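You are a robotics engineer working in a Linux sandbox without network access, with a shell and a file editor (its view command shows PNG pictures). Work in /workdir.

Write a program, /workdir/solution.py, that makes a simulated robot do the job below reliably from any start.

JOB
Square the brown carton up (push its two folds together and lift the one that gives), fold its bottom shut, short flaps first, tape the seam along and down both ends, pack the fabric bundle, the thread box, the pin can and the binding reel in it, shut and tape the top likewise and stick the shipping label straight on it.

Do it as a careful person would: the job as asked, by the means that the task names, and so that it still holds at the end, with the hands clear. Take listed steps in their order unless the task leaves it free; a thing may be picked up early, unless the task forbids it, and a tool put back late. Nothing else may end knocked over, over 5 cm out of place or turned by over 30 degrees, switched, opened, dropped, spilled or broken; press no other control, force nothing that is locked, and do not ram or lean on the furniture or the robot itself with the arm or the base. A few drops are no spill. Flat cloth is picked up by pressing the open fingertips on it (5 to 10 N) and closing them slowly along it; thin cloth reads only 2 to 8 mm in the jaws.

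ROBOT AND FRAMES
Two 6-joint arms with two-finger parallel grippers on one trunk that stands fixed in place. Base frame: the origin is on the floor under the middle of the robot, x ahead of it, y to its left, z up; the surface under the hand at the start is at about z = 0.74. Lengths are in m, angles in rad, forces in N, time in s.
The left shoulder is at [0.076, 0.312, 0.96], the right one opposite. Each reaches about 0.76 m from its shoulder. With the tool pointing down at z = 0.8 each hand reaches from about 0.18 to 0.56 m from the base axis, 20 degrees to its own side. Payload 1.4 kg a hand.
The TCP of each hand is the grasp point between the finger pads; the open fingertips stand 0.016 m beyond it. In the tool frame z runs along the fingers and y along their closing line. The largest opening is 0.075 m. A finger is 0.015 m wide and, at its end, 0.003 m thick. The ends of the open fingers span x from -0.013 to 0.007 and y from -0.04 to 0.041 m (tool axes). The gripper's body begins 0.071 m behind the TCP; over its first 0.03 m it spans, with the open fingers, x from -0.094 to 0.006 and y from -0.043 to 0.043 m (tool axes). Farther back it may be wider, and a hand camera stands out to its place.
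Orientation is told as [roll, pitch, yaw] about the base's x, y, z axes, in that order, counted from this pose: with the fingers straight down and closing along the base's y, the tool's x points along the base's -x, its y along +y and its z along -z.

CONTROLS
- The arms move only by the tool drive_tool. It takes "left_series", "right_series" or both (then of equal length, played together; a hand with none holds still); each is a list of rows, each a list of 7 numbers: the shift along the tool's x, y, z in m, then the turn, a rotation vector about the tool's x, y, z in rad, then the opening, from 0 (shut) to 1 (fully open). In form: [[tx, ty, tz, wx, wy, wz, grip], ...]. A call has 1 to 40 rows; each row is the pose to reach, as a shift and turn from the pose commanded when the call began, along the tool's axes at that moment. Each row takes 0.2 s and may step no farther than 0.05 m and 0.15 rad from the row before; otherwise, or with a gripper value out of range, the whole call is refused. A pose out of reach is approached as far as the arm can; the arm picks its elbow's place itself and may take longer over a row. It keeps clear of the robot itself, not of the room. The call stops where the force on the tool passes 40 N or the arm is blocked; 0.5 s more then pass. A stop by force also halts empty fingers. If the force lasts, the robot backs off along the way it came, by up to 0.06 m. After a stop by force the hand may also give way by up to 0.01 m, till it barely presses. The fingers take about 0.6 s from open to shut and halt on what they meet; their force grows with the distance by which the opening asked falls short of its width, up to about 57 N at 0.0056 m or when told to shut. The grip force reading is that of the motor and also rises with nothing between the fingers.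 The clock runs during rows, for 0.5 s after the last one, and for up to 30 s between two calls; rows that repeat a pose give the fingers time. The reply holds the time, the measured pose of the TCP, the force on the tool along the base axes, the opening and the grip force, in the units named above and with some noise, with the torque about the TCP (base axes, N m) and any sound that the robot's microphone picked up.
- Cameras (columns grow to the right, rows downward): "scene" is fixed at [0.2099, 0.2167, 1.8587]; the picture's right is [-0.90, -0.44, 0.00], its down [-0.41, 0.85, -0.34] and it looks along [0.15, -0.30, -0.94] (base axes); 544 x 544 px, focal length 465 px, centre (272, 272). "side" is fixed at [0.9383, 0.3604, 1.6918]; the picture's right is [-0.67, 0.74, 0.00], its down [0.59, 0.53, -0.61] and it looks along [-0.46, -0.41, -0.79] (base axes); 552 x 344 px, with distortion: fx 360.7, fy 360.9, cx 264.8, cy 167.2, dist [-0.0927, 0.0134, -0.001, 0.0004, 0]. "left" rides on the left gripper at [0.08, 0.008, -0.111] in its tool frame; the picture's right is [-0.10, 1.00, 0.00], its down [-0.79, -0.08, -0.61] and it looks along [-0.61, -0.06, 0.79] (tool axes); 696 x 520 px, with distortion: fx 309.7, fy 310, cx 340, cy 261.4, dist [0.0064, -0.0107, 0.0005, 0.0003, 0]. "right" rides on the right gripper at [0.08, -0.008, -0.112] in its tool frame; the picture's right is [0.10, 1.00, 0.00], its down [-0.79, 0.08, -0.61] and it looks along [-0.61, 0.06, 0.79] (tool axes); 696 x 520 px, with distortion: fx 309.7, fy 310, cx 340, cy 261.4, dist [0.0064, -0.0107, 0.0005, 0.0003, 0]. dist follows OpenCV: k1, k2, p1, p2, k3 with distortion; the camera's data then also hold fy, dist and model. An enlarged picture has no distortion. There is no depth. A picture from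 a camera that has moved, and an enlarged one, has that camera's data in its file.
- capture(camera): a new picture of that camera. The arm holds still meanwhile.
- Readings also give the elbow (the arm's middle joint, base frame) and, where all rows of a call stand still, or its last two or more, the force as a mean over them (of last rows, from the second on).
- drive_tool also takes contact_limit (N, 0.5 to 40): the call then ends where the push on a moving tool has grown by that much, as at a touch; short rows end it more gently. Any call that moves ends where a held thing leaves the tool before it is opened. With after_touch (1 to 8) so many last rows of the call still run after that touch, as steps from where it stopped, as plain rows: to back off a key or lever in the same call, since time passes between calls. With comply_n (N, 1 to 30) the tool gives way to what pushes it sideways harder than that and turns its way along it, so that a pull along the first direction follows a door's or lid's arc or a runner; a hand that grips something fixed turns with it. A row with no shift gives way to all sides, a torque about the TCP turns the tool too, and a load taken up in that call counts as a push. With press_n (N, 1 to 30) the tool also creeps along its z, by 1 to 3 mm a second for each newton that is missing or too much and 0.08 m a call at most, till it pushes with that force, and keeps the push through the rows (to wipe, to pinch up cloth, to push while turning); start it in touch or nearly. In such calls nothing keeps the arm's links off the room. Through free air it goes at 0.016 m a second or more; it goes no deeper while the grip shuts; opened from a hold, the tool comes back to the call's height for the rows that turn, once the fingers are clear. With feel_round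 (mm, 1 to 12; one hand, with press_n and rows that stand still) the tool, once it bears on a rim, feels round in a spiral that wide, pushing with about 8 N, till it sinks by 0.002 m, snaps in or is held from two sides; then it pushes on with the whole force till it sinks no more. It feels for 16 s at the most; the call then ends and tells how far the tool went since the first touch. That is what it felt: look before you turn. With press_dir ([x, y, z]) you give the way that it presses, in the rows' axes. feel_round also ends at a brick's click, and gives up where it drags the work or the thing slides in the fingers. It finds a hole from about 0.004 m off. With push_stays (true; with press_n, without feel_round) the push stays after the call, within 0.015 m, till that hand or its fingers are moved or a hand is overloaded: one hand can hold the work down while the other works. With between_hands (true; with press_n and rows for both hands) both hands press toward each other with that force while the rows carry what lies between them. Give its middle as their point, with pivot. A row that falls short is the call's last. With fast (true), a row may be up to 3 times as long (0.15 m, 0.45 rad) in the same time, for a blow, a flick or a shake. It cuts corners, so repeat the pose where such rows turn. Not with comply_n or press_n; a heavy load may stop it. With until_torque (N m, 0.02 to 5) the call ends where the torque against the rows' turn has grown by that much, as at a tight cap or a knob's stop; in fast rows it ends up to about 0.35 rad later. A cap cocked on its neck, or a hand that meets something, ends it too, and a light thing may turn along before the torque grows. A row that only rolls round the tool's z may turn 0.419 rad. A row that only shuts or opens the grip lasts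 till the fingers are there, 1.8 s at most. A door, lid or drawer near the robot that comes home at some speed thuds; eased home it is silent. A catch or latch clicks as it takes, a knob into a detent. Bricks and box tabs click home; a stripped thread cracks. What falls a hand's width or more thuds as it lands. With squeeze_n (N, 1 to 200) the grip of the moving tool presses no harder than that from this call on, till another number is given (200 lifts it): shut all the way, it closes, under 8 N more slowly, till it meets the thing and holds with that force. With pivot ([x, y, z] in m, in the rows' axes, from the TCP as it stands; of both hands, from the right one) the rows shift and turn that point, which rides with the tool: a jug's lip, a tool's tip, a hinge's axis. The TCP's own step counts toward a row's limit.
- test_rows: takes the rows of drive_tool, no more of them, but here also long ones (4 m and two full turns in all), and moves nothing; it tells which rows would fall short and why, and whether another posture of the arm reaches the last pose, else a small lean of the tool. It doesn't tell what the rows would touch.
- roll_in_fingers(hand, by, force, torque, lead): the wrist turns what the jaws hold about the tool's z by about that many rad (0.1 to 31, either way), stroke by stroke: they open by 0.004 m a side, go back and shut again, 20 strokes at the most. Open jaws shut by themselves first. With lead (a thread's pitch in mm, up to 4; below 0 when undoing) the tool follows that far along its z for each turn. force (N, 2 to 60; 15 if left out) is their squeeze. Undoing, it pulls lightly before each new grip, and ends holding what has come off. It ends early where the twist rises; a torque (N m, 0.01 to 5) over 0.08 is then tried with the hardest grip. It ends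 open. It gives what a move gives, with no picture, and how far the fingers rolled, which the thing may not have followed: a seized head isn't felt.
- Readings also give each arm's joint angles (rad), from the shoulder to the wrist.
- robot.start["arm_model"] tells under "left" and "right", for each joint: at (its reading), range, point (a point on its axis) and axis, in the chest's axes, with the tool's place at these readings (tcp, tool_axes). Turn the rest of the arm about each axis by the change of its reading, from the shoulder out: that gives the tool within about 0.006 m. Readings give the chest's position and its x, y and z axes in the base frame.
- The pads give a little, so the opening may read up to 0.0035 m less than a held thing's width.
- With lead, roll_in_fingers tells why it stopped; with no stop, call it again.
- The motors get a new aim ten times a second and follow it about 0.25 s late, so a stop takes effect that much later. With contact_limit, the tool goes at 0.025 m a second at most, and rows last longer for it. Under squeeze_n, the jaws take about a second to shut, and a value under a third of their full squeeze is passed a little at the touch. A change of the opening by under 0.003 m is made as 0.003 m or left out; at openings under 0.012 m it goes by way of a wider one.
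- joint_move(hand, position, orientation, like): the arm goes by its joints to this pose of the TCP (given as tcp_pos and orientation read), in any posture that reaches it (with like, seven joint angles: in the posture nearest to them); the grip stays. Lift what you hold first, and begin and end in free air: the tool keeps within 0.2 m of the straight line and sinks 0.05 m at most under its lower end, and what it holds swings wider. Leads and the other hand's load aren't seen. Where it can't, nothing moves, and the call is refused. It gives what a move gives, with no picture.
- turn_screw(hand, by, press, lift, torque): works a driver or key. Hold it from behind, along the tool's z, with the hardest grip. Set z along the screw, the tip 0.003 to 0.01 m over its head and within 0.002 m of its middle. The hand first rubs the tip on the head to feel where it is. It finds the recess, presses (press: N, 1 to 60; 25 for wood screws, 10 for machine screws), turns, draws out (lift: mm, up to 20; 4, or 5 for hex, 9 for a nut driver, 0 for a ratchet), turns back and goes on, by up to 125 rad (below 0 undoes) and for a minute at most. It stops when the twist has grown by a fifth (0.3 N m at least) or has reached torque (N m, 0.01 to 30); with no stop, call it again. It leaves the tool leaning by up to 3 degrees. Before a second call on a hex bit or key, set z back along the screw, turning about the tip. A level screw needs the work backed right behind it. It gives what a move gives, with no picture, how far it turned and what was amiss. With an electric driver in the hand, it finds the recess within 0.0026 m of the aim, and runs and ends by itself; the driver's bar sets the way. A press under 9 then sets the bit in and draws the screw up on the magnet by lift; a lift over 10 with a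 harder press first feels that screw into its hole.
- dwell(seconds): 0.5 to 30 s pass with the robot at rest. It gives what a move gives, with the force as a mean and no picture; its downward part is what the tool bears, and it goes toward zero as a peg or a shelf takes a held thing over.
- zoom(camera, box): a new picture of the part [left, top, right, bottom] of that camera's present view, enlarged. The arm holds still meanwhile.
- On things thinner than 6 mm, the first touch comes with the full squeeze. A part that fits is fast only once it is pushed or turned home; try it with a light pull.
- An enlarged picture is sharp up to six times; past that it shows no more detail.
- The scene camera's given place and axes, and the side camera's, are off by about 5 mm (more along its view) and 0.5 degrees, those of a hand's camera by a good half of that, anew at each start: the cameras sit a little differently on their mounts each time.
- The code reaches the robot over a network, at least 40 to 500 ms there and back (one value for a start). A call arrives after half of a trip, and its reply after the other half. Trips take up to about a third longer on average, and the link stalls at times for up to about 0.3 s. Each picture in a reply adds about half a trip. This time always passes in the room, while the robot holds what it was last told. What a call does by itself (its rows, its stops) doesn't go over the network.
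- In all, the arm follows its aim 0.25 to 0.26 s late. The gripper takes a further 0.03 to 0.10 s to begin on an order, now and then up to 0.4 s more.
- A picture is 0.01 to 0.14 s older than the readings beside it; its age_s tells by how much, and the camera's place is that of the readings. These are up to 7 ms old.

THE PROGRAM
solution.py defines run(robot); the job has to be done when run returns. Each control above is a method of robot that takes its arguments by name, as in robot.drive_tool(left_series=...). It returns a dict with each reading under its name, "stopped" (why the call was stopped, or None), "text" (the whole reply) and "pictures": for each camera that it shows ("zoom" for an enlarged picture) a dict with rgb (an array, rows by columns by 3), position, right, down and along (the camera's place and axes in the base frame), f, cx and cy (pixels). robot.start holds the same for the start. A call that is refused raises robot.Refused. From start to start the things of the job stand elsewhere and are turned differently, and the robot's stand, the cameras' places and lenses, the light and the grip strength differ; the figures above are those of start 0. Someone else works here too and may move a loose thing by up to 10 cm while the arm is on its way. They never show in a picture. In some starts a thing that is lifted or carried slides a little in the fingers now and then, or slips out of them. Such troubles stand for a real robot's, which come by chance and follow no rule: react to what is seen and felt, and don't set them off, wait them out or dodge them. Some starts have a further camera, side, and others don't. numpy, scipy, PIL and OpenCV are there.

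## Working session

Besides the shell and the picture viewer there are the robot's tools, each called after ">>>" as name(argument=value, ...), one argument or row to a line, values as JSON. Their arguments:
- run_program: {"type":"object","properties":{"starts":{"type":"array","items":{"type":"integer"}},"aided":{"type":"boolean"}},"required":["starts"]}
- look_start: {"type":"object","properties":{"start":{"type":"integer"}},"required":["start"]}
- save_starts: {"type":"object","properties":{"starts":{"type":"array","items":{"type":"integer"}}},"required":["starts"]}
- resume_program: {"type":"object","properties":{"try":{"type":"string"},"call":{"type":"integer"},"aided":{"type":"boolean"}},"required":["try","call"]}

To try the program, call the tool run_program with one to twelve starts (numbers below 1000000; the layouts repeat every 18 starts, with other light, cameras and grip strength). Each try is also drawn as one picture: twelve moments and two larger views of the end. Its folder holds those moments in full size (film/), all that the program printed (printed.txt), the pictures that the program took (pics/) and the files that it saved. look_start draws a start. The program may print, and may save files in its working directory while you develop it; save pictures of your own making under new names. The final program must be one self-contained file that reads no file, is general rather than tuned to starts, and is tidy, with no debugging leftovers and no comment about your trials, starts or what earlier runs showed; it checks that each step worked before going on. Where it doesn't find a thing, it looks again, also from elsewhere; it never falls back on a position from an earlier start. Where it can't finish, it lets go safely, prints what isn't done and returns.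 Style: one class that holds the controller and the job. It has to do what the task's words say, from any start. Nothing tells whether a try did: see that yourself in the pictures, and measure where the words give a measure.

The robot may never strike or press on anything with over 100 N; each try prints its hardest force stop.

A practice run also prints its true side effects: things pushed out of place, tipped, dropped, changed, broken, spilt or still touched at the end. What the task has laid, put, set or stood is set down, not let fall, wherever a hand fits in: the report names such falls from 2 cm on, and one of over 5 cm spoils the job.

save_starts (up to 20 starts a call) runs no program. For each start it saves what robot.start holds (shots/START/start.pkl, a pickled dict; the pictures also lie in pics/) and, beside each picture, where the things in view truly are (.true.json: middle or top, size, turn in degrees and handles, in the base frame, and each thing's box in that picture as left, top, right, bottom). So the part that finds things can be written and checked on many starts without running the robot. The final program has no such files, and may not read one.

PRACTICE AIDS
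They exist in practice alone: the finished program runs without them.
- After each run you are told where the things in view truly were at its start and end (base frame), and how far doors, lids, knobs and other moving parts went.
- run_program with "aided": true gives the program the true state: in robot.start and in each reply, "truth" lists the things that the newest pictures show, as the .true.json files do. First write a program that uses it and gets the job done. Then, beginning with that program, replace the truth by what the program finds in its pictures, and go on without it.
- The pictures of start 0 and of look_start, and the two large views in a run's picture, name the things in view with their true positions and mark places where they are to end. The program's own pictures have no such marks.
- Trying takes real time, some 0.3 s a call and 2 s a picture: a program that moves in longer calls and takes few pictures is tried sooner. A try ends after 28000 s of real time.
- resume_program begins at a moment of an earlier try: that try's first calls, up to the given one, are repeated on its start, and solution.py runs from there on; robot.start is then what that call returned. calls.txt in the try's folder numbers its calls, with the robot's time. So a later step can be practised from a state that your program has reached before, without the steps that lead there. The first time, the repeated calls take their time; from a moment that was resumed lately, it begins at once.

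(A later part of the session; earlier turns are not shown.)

```bash
cd /workdir && cat src/d_ctl.py
```

```text
def require(condition, complaint):
    if not condition:
        raise RuntimeError(complaint)


class Packer:
    """The controller of both arms, what it knows of the table, and the job."""

    def __init__(self, robot):
        self.robot = robot
        self.readings = dict(robot.start)
        self.arm_error = {hand: np.zeros(12) for hand in SIDE}
        self.lag = {hand: np.zeros(6) for hand in SIDE}
        self.load = dict.fromkeys(SIDE)  # the name of what a hand carries, and the grasp on it
        self.way, self.sent, self.adrift = {}, {}, set()
        self.take_over()
        views = {camera: view_of(robot.start['pictures'][camera]) for camera in ('scene', *SIDE)}
        self.mount = {hand: on(inverse(self.pose(hand)), Pose(*views[hand][:2])) for hand in SIDE}
        self.whole, self.scene_error = views['scene'], np.zeros(6)
        self.sounds = ''
        self.things, self.last_seen, self.taken_from = {}, {}, {}
        self.carton = self.edge = self.room = self.zone = None
        self.bench = self.flat_spot = self.gun_spot = self.gun_home = None
        self.room_made = False

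    # ------------------------------------------------------------ moving

    def call(self, control, **arguments):
        """Uses one of the robot's controls, and keeps the readings and sounds that come back."""
        reply = getattr(self.robot, control)(**arguments)
        self.readings.update(reply)
        self.sounds += ''.join(line for line in reply.get('text', '').splitlines() if 'heard' in line)
        return reply

    def read_joints(self, hand):
        return np.delete(vec(*self.readings[hand + '_joint angles']), 2)

    def pose(self, hand):
        return truly(hand, self.read_joints(hand), self.arm_error[hand])

    def opening(self, hand):
        return self.readings[hand + '_opening']

    def arrived(self, hands, slack):
        """Whether these hands have come this near to their waypoints."""
        return all(norm(self.pose(hand).p - self.way[hand].p) < slack for hand in hands)

    def take_over(self):
        """Goes on from where the arms stand; their aims are not known exactly till they are anchored."""
        for hand in SIDE:
            q, grip = self.read_joints(hand), 0 if self.load[hand] else min(self.opening(hand) / JAWS, 1)
            self.way[hand] = Way(*self.pose(hand), grip)
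            self.sent[hand] = np.append(q + self.deflection(hand, q, ZERO, ZERO), grip)
            self.adrift.add(hand)

    def deflection(self, hand, q, force, at):
        """How far the joints yield to this force and to the gun's weight."""
        pose, points, axes = chain(hand, q)
        moments = np.cross(pose.p + pose.R @ at - points, force)
        if self.load[hand] and self.load[hand][0] == GUN:
            gun = on(pose, inverse(self.load[hand][1]))
            moments += np.cross(gun.p + gun.R @ vec(.05, .01, GUN_MIDDLE) - points, Z * GUN_WEIGHT)
        return (moments * axes).sum(1) / STIFFNESS

    def midway(self, hand, goal, share, by_joints):
        """The joint angles part of the way to a waypoint, and the aim that holds them there."""
        start, error = self.way[hand], self.arm_error[hand]
        if by_joints:
            pose = forward(hand, solve(hand, start) * (1 - share) + solve(hand, goal) * share)
        else:
            pose = between(start, goal, share)
        q = solve(hand, shifted(pose, -error[6:9] - pose.R @ error[9:]))
        force = start.force * (1 - share) + goal.force * share
        return q, q + self.deflection(hand, q, force, goal.at) - error[:6]

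    def tcp(self, hand, aim):
        return on(forward(hand, aim[:6]), Pose(TIP_TO_TCP, np.eye(3)))

    def rows_needed(self, hand, aims, step):
        """Into how many rows a path must be cut so that none is longer than a step."""
        poses = [self.tcp(hand, aim) for aim in aims]
        widest = max(max(norm(a.p - b.p) / step, norm(rotation_vector(a.R @ b.R.T)) / min(step * 8, .14))
                     for a, b in zip(poses, poses[1:]))
        return int(widest * (len(poses) - 1)) + 1

    def move(self, *stations, step=.02, by_joints=False, **options):
        """Takes the hands through stations, each a dict with a waypoint for every hand that moves."""
        aims = {hand: [self.sent[hand]] for hand in stations[0]}
        for hand, goal in itertools.chain(*[station.items() for station in stations]):
            nearest = forward(hand, np.clip(solve(hand, goal), LOWEST, HIGHEST))
            require(norm(nearest.p - goal.p) < .015, f'a pose is out of reach of the {hand} hand')
        for station in stations:
            count = max(self.rows_needed(hand, [self.midway(hand, goal, i / 6, by_joints)[1] for i in range(7)], step)
                        for hand, goal in station.items())
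            for hand, goal in station.items():
                before, grip = self.midway(hand, goal, 0, False)[0], self.way[hand].grip
                goal = goal._replace(grip=grip) if goal.grip is None else goal
                for share in np.arange(1, count + 1) / count:
                    q, aim = self.midway(hand, goal, share, by_joints)
                    self.lag[hand] = np.clip(self.lag[hand] + 2 * (q - before), -FRICTION_LAG, FRICTION_LAG)
                    aims[hand].append(np.append(np.clip(aim + self.lag[hand], LOWEST, HIGHEST),
                                                grip + (goal.grip - grip) * share))
                    before = q
                self.way[hand] = goal
        self.play(aims, options)

    def play(self, aims, options):
        """Sends lists of joint aims, each with a grip, as rows that are short enough."""
        rows = []
        for i in range(1, len(next(iter(aims.values())))):
            parts = max(self.rows_needed(hand, aim[i - 1:i + 1], .048) for hand, aim in aims.items())
            rows += [{hand: aim[i - 1] + (aim[i] - aim[i - 1]) * (k + 1) / parts for hand, aim in aims.items()}
                     for k in range(parts)]
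        for first in range(0, len(rows), 40):
            series = {}
            for hand in aims:
                start = inverse(self.tcp(hand, self.sent[hand]))
                steps = [(on(start, self.tcp(hand, row[hand])), row[hand]) for row in rows[first:first + 40]]
                series[hand + '_series'] = [np.r_[pose.p, rotation_vector(pose.R), np.clip(aim[6], 0, 1)].tolist()
                                            for pose, aim in steps]
                self.sent[hand] = steps[-1][1]
            if stopped := self.drive(**series, **options):
                self.take_over()
                break
        lost = [hand for hand, load in self.load.items() if f'({hand} hand): the held thing left' in (stopped or '')
                or (load and load[0] != LABEL and self.opening(hand) < .012)]
        for hand in lost:
            if self.load[hand] and self.load[hand][0] != LABEL:
                self.things[self.load[hand][0]] = lying(*self.pose(hand).p[:2], 0)
            self.load[hand] = None
        require(not lost, 'a thing has slipped out of the jaws')
        require(not stopped, f'a move was {stopped}')

    def drive(self, **arguments):
        """Plays rows, and tells what became of them unless they ran to their end."""
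        try:
            reply = self.call('drive_tool', **arguments)
        except self.robot.Refused:
            return 'refused'
        short = {hand for hand in SIDE if f'{hand} hand out of reach' in reply['text']}
        self.adrift |= short
        behind = any(abs(self.read_joints(hand)[:3] - self.sent[hand][:3]).max() > .25 for hand in short)
        return reply['stopped'] or ('cut short' if behind else None)

    def go(self, hand, *ways, **options):
        self.move(*[{hand: way} for way in ways], **options)

    def both(self, *makers, **options):
        """Moves both hands through the waypoints that each maker gives for a hand."""
        self.move(*[{hand: maker(hand) for hand in SIDE} for maker in makers], **options)

    def grip(self, hands, opening, newtons=200):
        self.move({hand: self.way[hand]._replace(grip=opening) for hand in hands}, squeeze_n=newtons)

    def posts(self, *skipped):
        """Cylinders that cover the trunk and all that is on the table."""
        posts = [TRUNK]
        posts += [posts_of(name, pose) for name, pose in self.things.items() if name not in skipped]
        if self.carton and 'carton' not in skipped:
            posts.append(carton_posts(self.carton))
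        return np.vstack(posts)

    def balls(self, hand, q, grip):
        """Balls that cover an arm and its load."""
        balls = arm_balls(hand, q, grip)
        if not self.load[hand]:
            return balls
        name, grasp = self.load[hand]
        return np.vstack([balls, carried(on(forward(hand, q), inverse(grasp)), BALLS[name])])

    def route(self, hand, goal, other_way):
        """Waypoints that lead a hand by its joints to a goal without touching anything."""
        start, posts = self.way[hand], self.posts()
        grip = max(start.grip, goal.grip or 0)
        other = self.balls(OTHER[hand], solve(OTHER[hand], other_way), 1)

        def room(q):
            balls = self.balls(hand, q, grip)
            return min((balls[:, 2] - balls[:, 3]).min() - TABLE, post_gap(balls, posts),
                       ball_gap(balls, other) - .02)

        ends = [(q, room(q)) for q in (solve(hand, start), solve(hand, goal))]

        def shortfall(vias):
            knots = [ends[0][0], *[solve(hand, via) for via in vias], ends[1][0]]
            path = np.vstack([np.linspace(a, b, int(abs(b - a).max() / .1) + 3) for a, b in zip(knots, knots[1:])])
            return max(min(.03, *[free - .004 + .08 * norm(q - end) for end, free in ends]) - room(q) for q in path)

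        def lifted(way, up, back):
            return eased(hand, Way(way.p + Z * up - outward(hand, way.p) * back, way.R))

        middle = Way(*forward(hand, (ends[0][0] + ends[1][0]) / 2))
        choices = [[]] + [[lifted(way, up, back) for way in ways]
                          for up, back in ((.04, 0), (.05, .05), (.1, .02), (.1, .1), (.16, .06), (.2, 0), (.22, .1))
                          for ways in ([goal], [start], [start, goal], [start, middle, goal])]
        tried = []
        for vias in choices:
            if not vias or margin(hand, *vias) > 0:
                tried.append((shortfall(vias), vias))
                if tried[-1][0] <= 0:
                    break
        lack, vias = min(tried, key=lambda pair: pair[0])
        require(lack < .022, f'there is no free way for the {hand} hand')
        return [*vias, goal]

    def travel(self, **goals):
        """Takes hands through free air to their goals."""
        routes = {hand: self.route(hand, goal, goals.get(OTHER[hand], self.way[OTHER[hand]]))
                  for hand, goal in goals.items()}
        self.move(*[{hand: route[min(i, len(route) - 1)] for hand, route in routes.items()}
                    for i in range(max(map(len, routes.values())))],
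                  step=.03 if any(self.load[hand] for hand in goals) else .045, by_joints=True)
        for hand in goals:
            if hand in self.adrift or not self.arrived([hand], .012):
                self.anchor(hand)
            require(self.arrived([hand], .03), f'the {hand} hand is held up')

    def anchor(self, hand):
        """Tells an arm its aim outright, since rows only add to the aim that it has."""
        tcp = self.tcp(hand, self.sent[hand])
        with contextlib.suppress(self.robot.Refused):
            self.call('joint_move', hand=hand, position=tcp.p.tolist(),
                      orientation=Rotation.from_matrix(tcp.R @ DOWN).as_euler('xyz').tolist(),
                      like=np.insert(self.sent[hand][:6], 2, 0).tolist())
            self.adrift.discard(hand)

    def park(self, *hands):
        """Takes hands out of the scene camera's view of the table."""
        away = {hand: parked(hand) for hand in hands or SIDE if norm(self.way[hand].p - parked(hand).p) > .001}
        if away:
            self.travel(**away)

    # ------------------------------------------------------------ seeing

    def zoom(self, *box):
        return self.call('zoom', camera='scene', box=[int(v) for v in box])['pictures']['zoom']

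    def close_up(self, point, half):
        """The scene camera's enlarged view of what lies this far round a point."""
        size = vec(*self.whole.image.shape[1::-1])
        reach = size / size.min() * min(half * self.whole.focal[0] / norm(self.whole.p - point), size.min() / 2)
        middle = np.clip(project(self.whole, point), reach, size - reach)
        return nudged(view_of(self.zoom(*(middle - reach), *(middle + reach))), self.scene_error)

    def overview(self):
        """The scene camera's whole view, put together from its enlarged quarters."""
        rows, columns = (n // 2 for n in self.whole.image.shape[:2])
        tiles = [[self.zoom(x, y, x + columns, y + rows) for x in (0, columns)] for y in (0, rows)]
        rgb = np.vstack([np.hstack([tile['rgb'] for tile in row]) for row in tiles])
        return nudged(view_of({**tiles[0][0], 'rgb': rgb}), self.scene_error)

    def hand_view(self, hand):
        view = view_of(self.call('capture', camera=hand)['pictures'][hand])
        return view._replace(**on(self.pose(hand), self.mount[hand])._asdict())

    def unhidden(self, view):
        """The mask of the pixels that no arm hides."""
        mask = np.ones(view.image.shape[:2], np.uint8)
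        for hand in SIDE:
            balls = self.balls(hand, solve(hand, self.pose(hand)), self.opening(hand) / JAWS)
            depths = (balls[:, :3] - view.p) @ view.R[:, 2]
            for pixel, depth, radius in zip(project(view, balls[:, :3]), depths, balls[:, 3]):
                if depth > .07:
                    cv2.circle(mask, tuple(map(int, pixel)), int((radius + .003) * view.focal[0] / depth) + 6, 0, -1)
        return mask

    def in_sight(self, posts):
        """Whether the scene camera's picture takes in these cylinders, with a little to spare."""
        rims = [posts[:, :3] + Z * TABLE + way * (posts[:, 3:] + .015) for way in (X, Y, -X, -Y)]
        pixels = project(self.whole, np.vstack(rims))
        return ((pixels > 0) & (pixels < self.whole.image.shape[1::-1])).all()

    def over_table(self, points):
        """How far points lie behind the table's edge."""
        return points[..., 0] - self.edge[0] - self.edge[1] * points[..., 1]

    def usable(self, view):
        """The mask of the pixels in which brown card can be told from what lies behind it."""
        pixels = np.dstack(np.indices(view.image.shape[:2])[::-1]).astype(float)
        return self.unhidden(view) * (self.over_table(ground(view, pixels, TABLE)) > .008)

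    def viewpoints(self, hand, target, count):
        """Poses from which a hand's camera sees a target: the highest, and others as unlike as can be."""
        posts, mount, found = self.posts(), self.mount[hand], []
        sight = mount.R @ unit(vec(0, -.25, 1))
        swing = bearing(outward(hand, target))
        for pitch, swerve, roll, distance in itertools.product(
                (0, -20, -40, -55), (-35, 0, 35), (-100, -50, 0, 50, 100), (.3, .38)):
            R = turn(Z, swing) @ turn(Y, pitch) @ turn(X, swerve) @ DOWN @ turn(Z, roll)
            way = Way(target - R @ (mount.p + sight * distance), R, 1)
            balls = hand_balls(way, 1)
            if (margin(hand, way) > .15 and (R @ sight)[2] < -.6 and way.p[0] > .27 and balls[:, 0].max() < .66
                    and balls[:, 2].min() > TABLE + .12 and post_gap(balls, posts) > .04):
                found.append((solve(hand, way) * vec(1, 1, 1, 1.5, 2, 1), way))
        chosen = sorted(found, key=lambda pair: -place(pair[1], mount.p)[2])[:1]
        while len(chosen) < min(count, len(found)):
            chosen.append(max(found, key=lambda pair: min(norm(pair[0] - q) for q, _ in chosen)))
        return [way for _, way in sorted(chosen, key=lambda pair: pair[0][5])]

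    def note(self, name, view, middle, half):
        """Looks for a thing outside the carton, and keeps its pose if it is seen."""
        if self.carton and self.carton.down == SHUT:
            outline = cv2.convexHull(np.int32(project(view, CORNERS @ panels(self.carton)).reshape(-1, 2)))
            view = view._replace(image=cv2.fillConvexPoly(view.image.copy(), outline, (0, 0, 0)))
        if pose := name in DRUMS and detect_fallen(name, view, middle, half):
            self.things[name], self.last_seen[name] = pose, None
        elif pose := detect(name, view, middle, half):
            self.things[name], self.last_seen[name] = pose, view
        return pose

    def fallen(self, name):
        """Whether a thing lies on its rim, so that no view of its top is kept."""
        return self.last_seen[name] is None

    def survey(self, names):
        """Finds things anywhere on the table, if need be with a hand's camera."""
        self.park()
        view = self.overview()
        for name in [name for name in names if not self.note(name, view, *WORKTOP)]:
            self.search(name)
        return view

    def search(self, name):
        """Looks for a thing with the hands' cameras, first where it last was."""
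        for hand in sorted(SIDE, key=lambda hand: hand != HANDLER[name]):
            targets = [self.things[name].p] if name in self.things else []
            for target in targets + [vec(x, y * SIDE[hand], TABLE) for y in (.5, .3, .1) for x in (.42, .58)]:
                for way in self.viewpoints(hand, target, 1):
                    self.travel(**{hand: way})
                    if self.note(name, self.hand_view(hand), target, vec(.28, .28)):
                        return self.park()
            self.park()
        raise RuntimeError(f'the {name} is nowhere to be seen')

    def find(self, name):
        """Where a thing is now."""
        before = self.things.get(name)
        if not (before and self.note(name, self.close_up(before.p, .2), before.p, vec(.2, .2))):
            self.survey([name])
        return self.things[name]

    def look_closely(self, hand, name):
        """Corrects a thing's place by the hand's camera, and tells by how much."""
        view, before = self.hand_view(hand), self.things[name]
        if self.fallen(name):
            require(now := self.note(name, view, before.p, vec(.08, .08)), f'the {name} has moved')
            self.things[name] = Pose(now.p, before.R)
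            return norm(now.p - before.p)
        middle = place(before, GUN_HUB if name == GUN else Z * ITEMS[name][2])
        half = np.full(2, .042 if name == GUN else round(.4 * ITEMS[name][0], 3))
        known = plan_of(self.last_seen[name], middle, half, middle[2])
        seen, usable = (plan_of(view._replace(image=image), middle, half + .024, middle[2]).image
                        for image in (view.image, self.unhidden(view)))
        score, shift = likeness(known.image, seen, usable > 0)
        require(score > .38, f'the {name} has moved')
        self.things[name], self.last_seen[name] = shifted(before, shift), shifted(self.last_seen[name], shift)
        return norm(shift)

    def find_carton(self, *guesses, anywhere=False):
        """The carton's pose, from the guess that comes nearest to what the cameras show."""
        def look(view, least, turns=range(-60, 61, 5), far=.2):
            nonlocal best
            tries = [changed(guess, 0, 0, yaw) for guess in guesses for yaw in turns]
            carton, fit = fit_carton(view, tries, self.usable(view), far)
            if fit > max(best, least):
                self.carton, self.last_seen['carton'], best = carton, view, fit

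        best, expected = 0, guesses[0].p
        self.park()
        if not anywhere:
            look(self.close_up(expected, .28), FAIR_FIT, range(-12, 13, 6), .08)
        if best < GOOD_FIT:
            look(self.close_up(expected, .4), FAIR_FIT)
        for hand in SIDE:
            if not best and (ways := self.viewpoints(hand, expected, 1)):
                self.travel(**{hand: ways[0]})
                look(self.hand_view(hand), GOOD_FIT)
                self.park()
        require(best, 'the carton does not look as it should')
        return self.carton

    def map_table(self):
        """Finds the things, the table's edge and the flat carton."""
        view = self.survey([*ITEMS, GUN, LABEL])
        self.edge = table_edge(plan_of(view, *WORKTOP, TABLE))
        middle = (self.things[GUN].p[1] + self.things[LABEL].p[1]) / 2
        self.find_carton(on_its_side(self.edge[0] + .15, middle, 0, 2), anywhere=True)

    def map_room(self):
        """Notes how much bare table lies round each spot; the hands' cameras show the table's ends."""
        plan = plan_of(self.overview(), *WORKTOP, TABLE)
        free = clear(plan.image)
        points = plan.corner + np.dstack(np.indices(free.shape)) / 1000
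        ends = {hand: vec(.5, .5 * SIDE[hand], TABLE) for hand in SIDE}
        self.travel(**{hand: self.viewpoints(hand, end, 1)[0] for hand, end in ends.items()})
        for hand, end in ends.items():
            free |= clear(plan_of(self.hand_view(hand), *WORKTOP, TABLE).image) & (norm(points - end[:2]) < .25)
        self.park()
        free, depth = free.astype(np.uint8), self.over_table(points)
        for x, y, _, radius in self.posts(LABEL):
            cv2.circle(free, tuple(map(int, (vec(x, y) - plan.corner)[::-1] * 1000)), int(radius * 1000) + 30, 1, -1)
        free = (cv2.morphologyEx(free, cv2.MORPH_CLOSE, disc(9)) * (depth < .03) | free) * (depth > 0) * (depth < .45)
        self.room = Plan(plan.corner, cv2.distanceTransform(free, cv2.DIST_L2, 3) / 1000)

    def sighting(self, view, reaches):
        """The flat carton's outline in a view whose pose is only roughly known, or None."""
        def shape(x):
            return blocks_on(on(view, inverse(nudged(view, x))), blocks)

        blocks = panels(self.carton)
        usable = cv2.morphologyEx(bare(view.image).astype(np.uint8), cv2.MORPH_DILATE, disc(5))
        x, match = fit_outline(view, shape, vec(.02, .02, .02, .08, .08, .08), *card_edges(view), usable, reaches)
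        good = abs(misses(view, edge_points(shape(x)), match)) < 1.5
        likely = norm(x[:3]) < max(.05, .15 * norm(view.p - self.carton.p)) and norm(x[3:]) < .26
        sound = likely and good.sum() > max(40, .7 * len(good))
        return [part[good] for part in match] if sound else None

    def calibrate(self):
        """Finds the joints' offsets and the cameras' errors from views of the flat carton."""
        sights = []
        for hand in SIDE:
            for way in self.viewpoints(hand, self.carton.p, 8):
                self.travel(**{hand: way})
                sights.append((hand, self.read_joints(hand), self.hand_view(hand)))
            self.park()
        before = self.carton
        require(norm(self.find_carton(before).p - before.p) < .003, 'the carton has moved')
        sights = [(*sight, self.sighting(sight[2], (36, 24, 14, 7, 3, 3))) for sight in sights]
        sights = [sight for sight in sights if sight[3]]
        scene = self.close_up(self.carton.p, .25)
        scene_match = self.sighting(scene, (6, 3, 3))
        require(scene_match and all(sum(s[0] == hand for s in sights) > 3 for hand in SIDE),
                'the cameras do not show the flat carton well')
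        lens = vec(.002, .002, .004, .005, .005, .005)
        arm = np.r_[np.radians([.7, 1, 1.2, 2, 1.7, 3]), [.005] * 3, [.004] * 3, lens]
        spread = np.r_[.1, .1, 20, lens * 2, arm, arm]
        own = {hand: [view._replace(**self.mount[hand]._asdict()) for h, _, view, _ in sights if h == hand]
               for hand in SIDE}
        tips = {hand: fingertips(views, project(views[0], OPEN_TIPS)) for hand, views in own.items()}

        def errors(x):
            arms = dict(zip(SIDE, np.split(x[9:], 2)))
            points = edge_points(panels(changed(self.carton, *x[:3])))
            pixels = [misses(nudged(scene, x[3:9]), points, scene_match) / 3]
            cameras = {hand: nudged(own[hand][0], arms[hand][12:]) for hand in SIDE}
            pixels += [misses(on(truly(hand, q, arms[hand]), cameras[hand]), points, match) / 3
                       for hand, q, _, match in sights]
            pixels += [(project(cameras[hand], OPEN_TIPS) - tips[hand]).ravel() for hand in SIDE]
            return np.r_[np.concatenate(pixels), x / spread]

        x = least_squares(errors, np.zeros(len(spread)), x_scale=spread, max_nfev=20).x
        self.scene_error = x[3:9]
        for hand, error in zip(SIDE, np.split(x[9:], 2)):
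            self.arm_error[hand], self.mount[hand] = error[:12], nudged(self.mount[hand], error[12:])
```

```bash
cd /workdir && sed -n 1,360p src/e_job.py
```

```text
    # ------------------------------------------------------------ loose things

    def room_round(self, posts):
        """How far cylinders stay from the table's edge and from what is no part of the job."""
        return (sample(self.room.image, (posts[:, :2] - self.room.corner)[:, ::-1] * 1000) - posts[:, 3]).min()

    def comfort(self, name, pose, grasp, posts):
        """How well a grasp on a thing can be reached, up to 1; below 0 it cannot."""
        way = on(pose, grasp)
        reach = margin(HANDLER[name], way, shifted(way, Z * HOVER)) / .15
        if reach < 0:
            return -np.inf
        balls = hand_balls(way, way.grip)
        return min(reach, post_gap(balls, posts) / .01, ((balls[:, 2] - balls[:, 3]).min() - TABLE) / .004, 1)

    def best_grasp(self, name, grasps):
        """The comfort of the best of these grasps on a thing, and that grasp."""
        posts = self.posts(name)
        if self.fallen(name):  # on its rim, it rolls out of jaws that close at a slant to its axis
            grasps = [grasp for axis in (Y, X) for grasp in grasps if abs(grasp.R[:, 1] @ axis) > cos(10)]
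        return max(((self.comfort(name, self.things[name], grasp, posts), grasp) for grasp in grasps),
                   key=lambda pair: pair[0])

    def kept_free(self, name):
        """Cylinders that cover where a thing must not lie: the work zone and, for an item, the gun's place."""
        if name == GUN:
            return self.zone
        return np.vstack([self.zone, carried(self.gun_spot, POSTS[GUN] + vec(0, 0, 0, .015))])

    def best_spot(self, name, grasp, *ignored):
        """A free place outside the work zone to set a thing down, and to take it from for its use."""
        posts, grasps = self.posts(name, *ignored), working_grasps(name)
        later_grasps = grasps[::1 + len(grasps) // 6]
        taken = np.vstack([posts, self.kept_free(name)])
        items, spots = self.posts(name, 'carton'), []
        for x, y, yaw in itertools.product(np.arange(.3, .68, .02), np.arange(.1, .74, .02) * SIDE[HANDLER[name]],
                                           range(0, 360, 10 if name == GUN else 30)):
            spot = lying(x, y, yaw)
            covered = carried(spot, POSTS[name])
            free = min(self.room_round(covered), level_gap(covered, taken), .025) / .025
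            if free > 0 and (free := min(free, self.comfort(name, spot, grasp, posts))) > 0:
                free = min(free, max(self.comfort(name, spot, later, posts) for later in later_grasps))
                if free > 0:
                    apart = 5 * min(level_gap(covered, items), .04)
                    spots.append((free + apart + .2 * self.in_sight(covered) - abs(y) / 3, spot))
        require(spots, f'there is no room for the {name}')
        return max(spots, key=lambda pair: pair[0])[1]

    def pick(self, name, grasps):
        """Lifts a thing that has just been found."""
        def viewpoint(way):
            """With the camera over the gun's handle, the hub shows well only from higher up."""
            return above(hand, way, .11) if name == GUN and grasp.R[0, 0] < 0 else shifted(way, Z * HOVER)

        hand, width = HANDLER[name], HANDLE_WIDTH if name == GUN else ITEMS[name][1]
        comfort, grasp = self.best_grasp(name, grasps)
        require(comfort > -.5, f'the {name} cannot be grasped where it lies')
        for _ in range(3):
            self.travel(**{hand: viewpoint(on(self.things[name], grasp))})
            if self.look_closely(hand, name) < .009:
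                break
        way = on(self.things[name], grasp)
        self.go(hand, shifted(way, Z * HOVER * .8), way, step=.012)
        self.grip([hand], 0, 200 if name == GUN else 12)
        slack = .032 if self.fallen(name) else .009
        require(abs(self.opening(hand) - width + .003) < slack, f'the jaws have missed the {name}')
        self.taken_from[hand] = self.things.pop(name)
        held = on(inverse(self.taken_from[hand]), self.pose(hand))
        self.load[hand] = name, shifted(grasp, grasp.R @ ((held.p - grasp.p) @ grasp.R * vec(1, 0, 1)))
        self.go(hand, shifted(way, Z * HOVER, grip=0), step=.012)

    def gauge_gun(self):
        """Corrects the grasp on the gun by how far it is seen to have slid and sagged in the jaws."""
        grasp = self.load['right'][1]
        offset = hub_offset(on(grasp, on(inverse(self.pose('right')), self.hand_view('right'))))
        require(offset is not None and norm(offset) < .03, 'the tape gun sits badly in the jaws')
        pivot = place(grasp, TIP_TO_TCP) - X * offset[0]
        R = rotation(Y * offset[2] / (GUN_HUB - pivot)[0])
        self.load['right'] = GUN, on(Pose(GUN_HUB - R @ (GUN_HUB + offset), R), grasp)

    def put(self, hand, spot):
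        """Sets what a hand carries down on the table."""
        name, grasp = self.load[hand]
        way = on(spot, grasp)._replace(grip=0)
        self.travel(**{hand: shifted(way, Z * HOVER)})
        self.go(hand, way, step=.01)
        self.load[hand], self.things[name] = None, spot
        self.go(hand, way)
        self.grip([hand], grasp.grip)
        self.go(hand, shifted(self.way[hand], Z * HOVER))

    def drag(self, start, goal, spots, press=4):
        """Slides a thing to a goal with the back of a fingertip on each of these spots of it."""
        def spot(hand, share):
            return place(between(start, goal, share), spots[hand])

        def pads(share, height, down, pull=0):
            return {hand: pad(hand, spot(hand, share) + Z * height,
                              np.tanh((spot(hand, 1) - spot(hand, 0)) / .01) * pull - Z * down) for hand in spots}

        self.travel(**pads(0, .03, 0))
        self.move(pads(0, 0, 0), pads(0, 0, press), *[pads(share / 4, 0, press, .55 * press) for share in range(1, 5)],
                  pads(1, 0, press), step=.01)
        self.move(pads(1, .03, 0))

    def pull_clear(self, name, grasps):
        """Slides a thing that lies too far out, or too near to something, to where it can be grasped."""
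        def merit(goal):
            path = [posts_of(name, between(thing, goal, share / 4)) for share in range(1, 5)]
            if level_gap(np.vstack(path), others) < leeway or self.room_round(path[-1]) < 0:
                return -np.inf
            comfort = max(self.comfort(name, goal, grasp, others) for grasp in grasps)
            return max(comfort, -5) + .3 * (level_gap(path[-1], self.zone) > .01) - 3 * norm(goal.p - thing.p)

        thing, others = self.things[name], self.posts(name, 'carton' if self.carton.skew < 3 else None)
        leeway = min(level_gap(posts_of(name, thing), others) - .003, .005)
        goal = max((shifted(thing, turn(Z, angle) @ X * far) for angle in range(0, 360, 15)
                    for far in np.arange(.04, .3 if name == GUN else .14, .03)), key=merit)
        require(merit(goal) > -np.inf, f'the {name} is hemmed in')
        self.drag(thing, goal, {HANDLER[name]: top_of(name, thing)}, 10 if name == GUN else 4)
        self.things[name] = goal
        self.park()

    def tip_gun(self):
        """Pulls the gun off its edge by the top of its roll, on to its plate if there is room on that side."""
        def merit(side):
            roll = vec(*(top + side * .08), ROLL_RADIUS)[None]
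            reach = margin('right', pad('right', top + side * .1))
            return min(self.room_round(roll), level_gap(roll, self.posts(GUN)), reach, 0)

        gun = self.things[GUN]
        top = place(gun, top_of(GUN, gun))
        side = max((-gun.R[:, 2], gun.R[:, 2]), key=merit)
        self.drag(gun, shifted(gun, side * .1), {'right': top_of(GUN, gun)})

    def swing_gun(self, grasp):
        """Lifts the gun by the end of its handle, so loosely that it hangs down, and lays it on its plate."""
        def merit(spot):
            passed = np.linspace(vec(*way.p, .06), vec(*place(spot, GUN_ROLL), .08), 5)
            lies = carried(spot, POSTS[GUN])
            free = min(self.room_round(lies), level_gap(np.vstack([lies, passed[1:]]), posts))
            if free < 0 or self.comfort(GUN, spot, gun_grasp(15), posts) < .5:
                return -np.inf
            ways = reclining(spot, grasp)
            free = min(free, *[post_gap(hand_balls(step, 1), posts) for step in ways], .03)
            slant = max(abs(step.R[2, 1]) for step in ways)
            return 20 * (free + min(margin('right', *ways), 0)) - 2 * slant - norm(ways[0].p - way.p)

        way, posts = on(self.things[GUN], grasp), self.posts(GUN)
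        spot = max((lying(x, y, yaw) for x in np.arange(.34, .6, .03) for y in np.arange(-.6, -.1, .04)
                    for yaw in range(0, 360, 20)), key=merit)
        require(merit(spot) > -1.5, 'there is no room to turn the tape gun over')
        self.travel(right=shifted(way, Z * HOVER))
        self.go('right', way, step=.012)
        self.grip(['right'], 0, 10)
        require(abs(self.opening('right') - HANDLE_WIDTH) < .006, 'the jaws have missed the tape gun')
        self.things[GUN] = spot
        ways = reclining(spot, grasp)
        self.go('right', *[above('right', way, .3 * share)._replace(grip=0, force=Z * GUN_WEIGHT * share)
                           for share in (.4, .7, 1)], step=.008)
        self.go('right', ways[0], step=.015, by_joints=True, squeeze_n=200)
        self.go('right', ways[1], step=.008)
        self.go('right', *ways[2:], step=.008, squeeze_n=10)
        self.grip(['right'], .8)
        self.go('right', above('right', self.way['right'], HOVER))

    def right_gun(self):
        """Sees to it that the gun lies on its plate and within reach, wherever it may have tumbled."""
        for _ in range(6):
            gun = self.find(GUN)
            if upright(gun) and self.best_grasp(GUN, moving_grasps(GUN))[0] > -.5:
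                return
            comfort, grasp = self.best_grasp(GUN, end_grasps())
            if on_edge(gun):
                self.tip_gun()
            elif comfort < .3:
                self.pull_clear(GUN, end_grasps())
            else:
                self.swing_gun(grasp)
            self.park()
        raise RuntimeError('the tape gun does not come to lie on its plate')

    def relocate(self, name):
        """Moves a thing out of the work zone, to where it lies well for its use."""
        if name == GUN:
            self.right_gun()
        else:
            self.find(name)
        comfort, grasp = self.best_grasp(name, moving_grasps(name))
        if comfort < .3 and name in ITEMS:
            return self.pull_clear(name, moving_grasps(name))
        spot = self.best_spot(name, grasp)
        self.pick(name, [grasp])
        self.put(HANDLER[name], spot)
        self.park()

    def fetch(self, name):
        """Lifts a thing with a grasp that suits its use."""
        for _ in range(4):
            self.find(name)
            if self.best_grasp(name, working_grasps(name))[0] > .3:
                break
            self.relocate(name)
        self.pick(name, working_grasps(name))

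    # ------------------------------------------------------------ the job

    def plan_zone(self):
        """Chooses where to open the carton and where to work on it, clear of the label's feeder."""
        feeder = carried(self.things[LABEL], POSTS[LABEL])
        sheet = np.array([(x, y, 0, .025) for x in np.linspace(-.103, .103, 6) for y in np.linspace(-.163, .163, 9)])
        hands = np.array([(0, .24, 0, .05), (0, -.22, 0, .05), (.06, -.23, 0, .05)])
        tumble = np.array([(x, y, 0, .04) for x in (-.04, .03, .1) for y in (-.07, 0, .07)])
        start = lying(*self.carton.p[:2], heading(self.carton))
        leeway = .02 - min(level_gap(carried(start, sheet), feeder), .015)

        def swept(flat):
            return np.vstack([carried(between(start, flat, share / 6), sheet) for share in range(7)])

        def merit(flat):
            free = min(level_gap(carried(flat, sheet), feeder), level_gap(swept(flat), feeder) + leeway,
                       post_gap(hand_balls(poke(flat, .19, 0), .5), feeder) + .005,
                       self.over_table(carried(flat, hands)).min() - .03)
            return min(free, .02) * 10 - norm((flat.p[:2] - (.48, .01)) * (2, 1))

        def bench_merit(bench):
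            crease = solve('left', long_pinch(standing(*bench.p[:2], CREASE_YAW, down=SHUT), FAR, 84))
            free = min(level_gap(carried(bench, tumble), feeder), post_gap(arm_balls('left', crease, 0), feeder) + .005)
            return min(free, .025) * 10 + bench.p[1]

        self.flat_spot = max((lying(x, y, 0) for x in np.arange(.43, .51, .01) for y in np.arange(-.11, .06, .01)),
                             key=merit)
        self.bench = max((lying(.455, y, 0) for y in np.arange(-.11, -.015, .01)), key=bench_merit)
        self.zone = np.vstack([(*self.bench.p, .19), carried(self.flat_spot, hands), swept(self.flat_spot)])

    def clear_zone(self, names, slack):
        """Moves away those of these things that reach farther than the slack into the work zone."""
        for name in names * 3:
            if level_gap(posts_of(name, self.things[name]), self.kept_free(name)) < -slack:
                self.relocate(name)
                self.find(name)

    def make_room(self):
        """Clears the work zone of items, and lays the gun ready for taping."""
        self.survey([*ITEMS, GUN])
        self.plan_zone()
        self.gun_home = self.gun_home or self.things[GUN]
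        self.gun_spot = self.best_spot(GUN, self.best_grasp(GUN, moving_grasps(GUN))[1], *ITEMS)
        self.clear_zone([*ITEMS], .005)
        self.relocate(GUN)
        self.gun_spot, self.room_made = self.things[GUN], True

    def keep_room(self):
        """Sees where the loose things are now, since they may have been moved into the work zone."""
        self.park()
        view, names = self.overview(), [name for name in self.things if name != LABEL]
        self.clear_zone([name for name in names if self.note(name, view, self.things[name].p, vec(.25, .25))], .02)

    def slide_carton(self, goal, spots):
        """Drags the carton till it is seen at the goal."""
        for slack in (1, 1, 1.2, 1.5):
            self.find_carton(self.carton)
            if max(norm(self.carton.p - goal.p) / .018, abs(heading(self.carton) - heading(goal)) / 5) < slack:
                return
            self.drag(self.carton, goal, spots)
            self.carton = goal
        raise RuntimeError('the carton does not slide into place')

    def open_carton(self):
        """Pushes the two folds together and lifts the left one till the walls give."""
        def touching(height):
            return {'left': poke(flat, half + .009, height), 'right': shifted(stop(flat, -half - .015), Z * height)}

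        def contact(hand):
            return place(on(inverse(flat), self.pose(hand)), X * .007 * (hand == 'left'))

        def push(lift, newtons):
            across = vec(0, np.sqrt((2 * half - .004) ** 2 - lift ** 2), lift)
            force = -unit(across) * newtons
            self.move({'left': poke(flat, fold + across[1], floor + lift - .004, force=force),
                       'right': stop(flat, fold, force=vec(0, -force[1], -8))}, step=.008)
            return norm(contact('left') - contact('right'))

        self.slide_carton(on_its_side(*self.flat_spot.p[:2], 0, 2),
                          {hand: vec(.004, .12 * SIDE[hand], 0) for hand in SIDE})
        flat, half = lying(*self.carton.p[:2], heading(self.carton)), HALF_LENGTH + HALF_WIDTH
        self.travel(**touching(.04))
        self.move(touching(.008), touching(-.015), step=.01)
        floor, fold = contact('left')[2], contact('right')[1]
        push(0, 1)
        length = push(0, 8)
        require(abs(length - 2 * half) < .012, 'the fingers are not on the folds')
        gave = any(push(lift, newtons) < length - .012
                   for lift, newtons in ((.03, 10), (.06, 15), (.09, 20), (.12, 20), (.15, 22), (.18, 26)))
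        if not gave:
            push(.06, 12)
            push(0, 4)
        require(gave, 'the folds do not give')
        self.move(*[opened(flat, fold, *step) for step in ((40, 10), (60, 9), (80, 7), (100, 5))], step=.01)
        self.move(*[opened(flat, fold, *step) for step in ((80, 2), (60, 1), (45, 0), (30, 0))], step=.012)
        self.both(lambda hand: shifted(self.way[hand], vec(0, .025 * SIDE[hand], .04), force=ZERO))
        self.carton = on_its_side(*flat.p[:2], heading(self.carton), 38)
        self.find_carton(*sheared(self.carton, -36, -24, -12, 0, 12))
        require(self.carton.skew > 18, 'the carton has fallen flat again')

    def stand_up(self, goal):
        """Swings the lying carton upright by its upper flap."""
        def merit(choice):
            hand, ways = choice
            free = min(post_gap(arm_balls(hand, solve(hand, way), .7), self.posts('carton')) for way in ways[:2])
            return min(margin(hand, *ways), free * 10 + .03, .08)

        choices = itertools.product((33, 39, 45, 22, 51), ('right', 'left'), (-.06 * cos(goal.skew), 0, -.06))
        hand, ways = max(((hand, raising(hand, self.carton, goal, lean, along)) for lean, hand, along in choices),
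                         key=merit)
        self.travel(**{hand: ways[0]})
        self.go(hand, ways[1], step=.015)
        self.hold_card([hand])
        self.go(hand, *ways[2:-1])
        self.carton = goal
        self.grip([hand], .65)
        self.go(hand, ways[-1])

    def holds_card(self, hand):
        return .0008 < self.opening(hand) < .007

    def hold_card(self, hands):
        self.grip(hands, 0)
        require(all(map(self.holds_card, hands)), 'the jaws have missed a flap')

    def before_bench(self, skew):
        """The upright carton a little nearer than the bench, as far as the table's edge allows."""
        x, y, _ = self.bench.p
        return standing(x - np.clip(self.over_table(self.bench.p) - .075, .012, .032), y, 0, skew)

    def erect(self):
        """Stands the opened carton on its top flaps."""
        if not upright(self.carton):
            self.stand_up(standing(*self.bench.p[:2], 0, self.carton.skew + 8))
            self.find_carton(*sheared(self.carton, -10, 0, 10))

    def square(self):
        """Bends the walls well beyond square, since they spring back."""
        def pinches(carton, height=0):
            return lambda hand: above(hand, squaring_pinch(hand, carton), height)

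        self.erect()
        self.travel(**{hand: pinches(self.carton, .07)(hand)._replace(grip=.6) for hand in SIDE})
        self.both(pinches(self.carton), step=.015)
        self.hold_card(SIDE)
        self.both(*[pinches(self.before_bench(skew), .005) for skew in (90, 120, 152)])
        self.carton = standing(*self.bench.p[:2], 0)
        self.both(pinches(self.before_bench(90), .005), pinches(self.carton, .015), pinches(self.carton))
        self.grip(SIDE, .5)
        self.both(pinches(self.carton, .07))
        self.find_carton(*sheared(self.carton, -45, -30, -15, -5))
        require(self.carton.skew > 76, 'the carton does not stay square')

    def fold_short_flaps(self):
```

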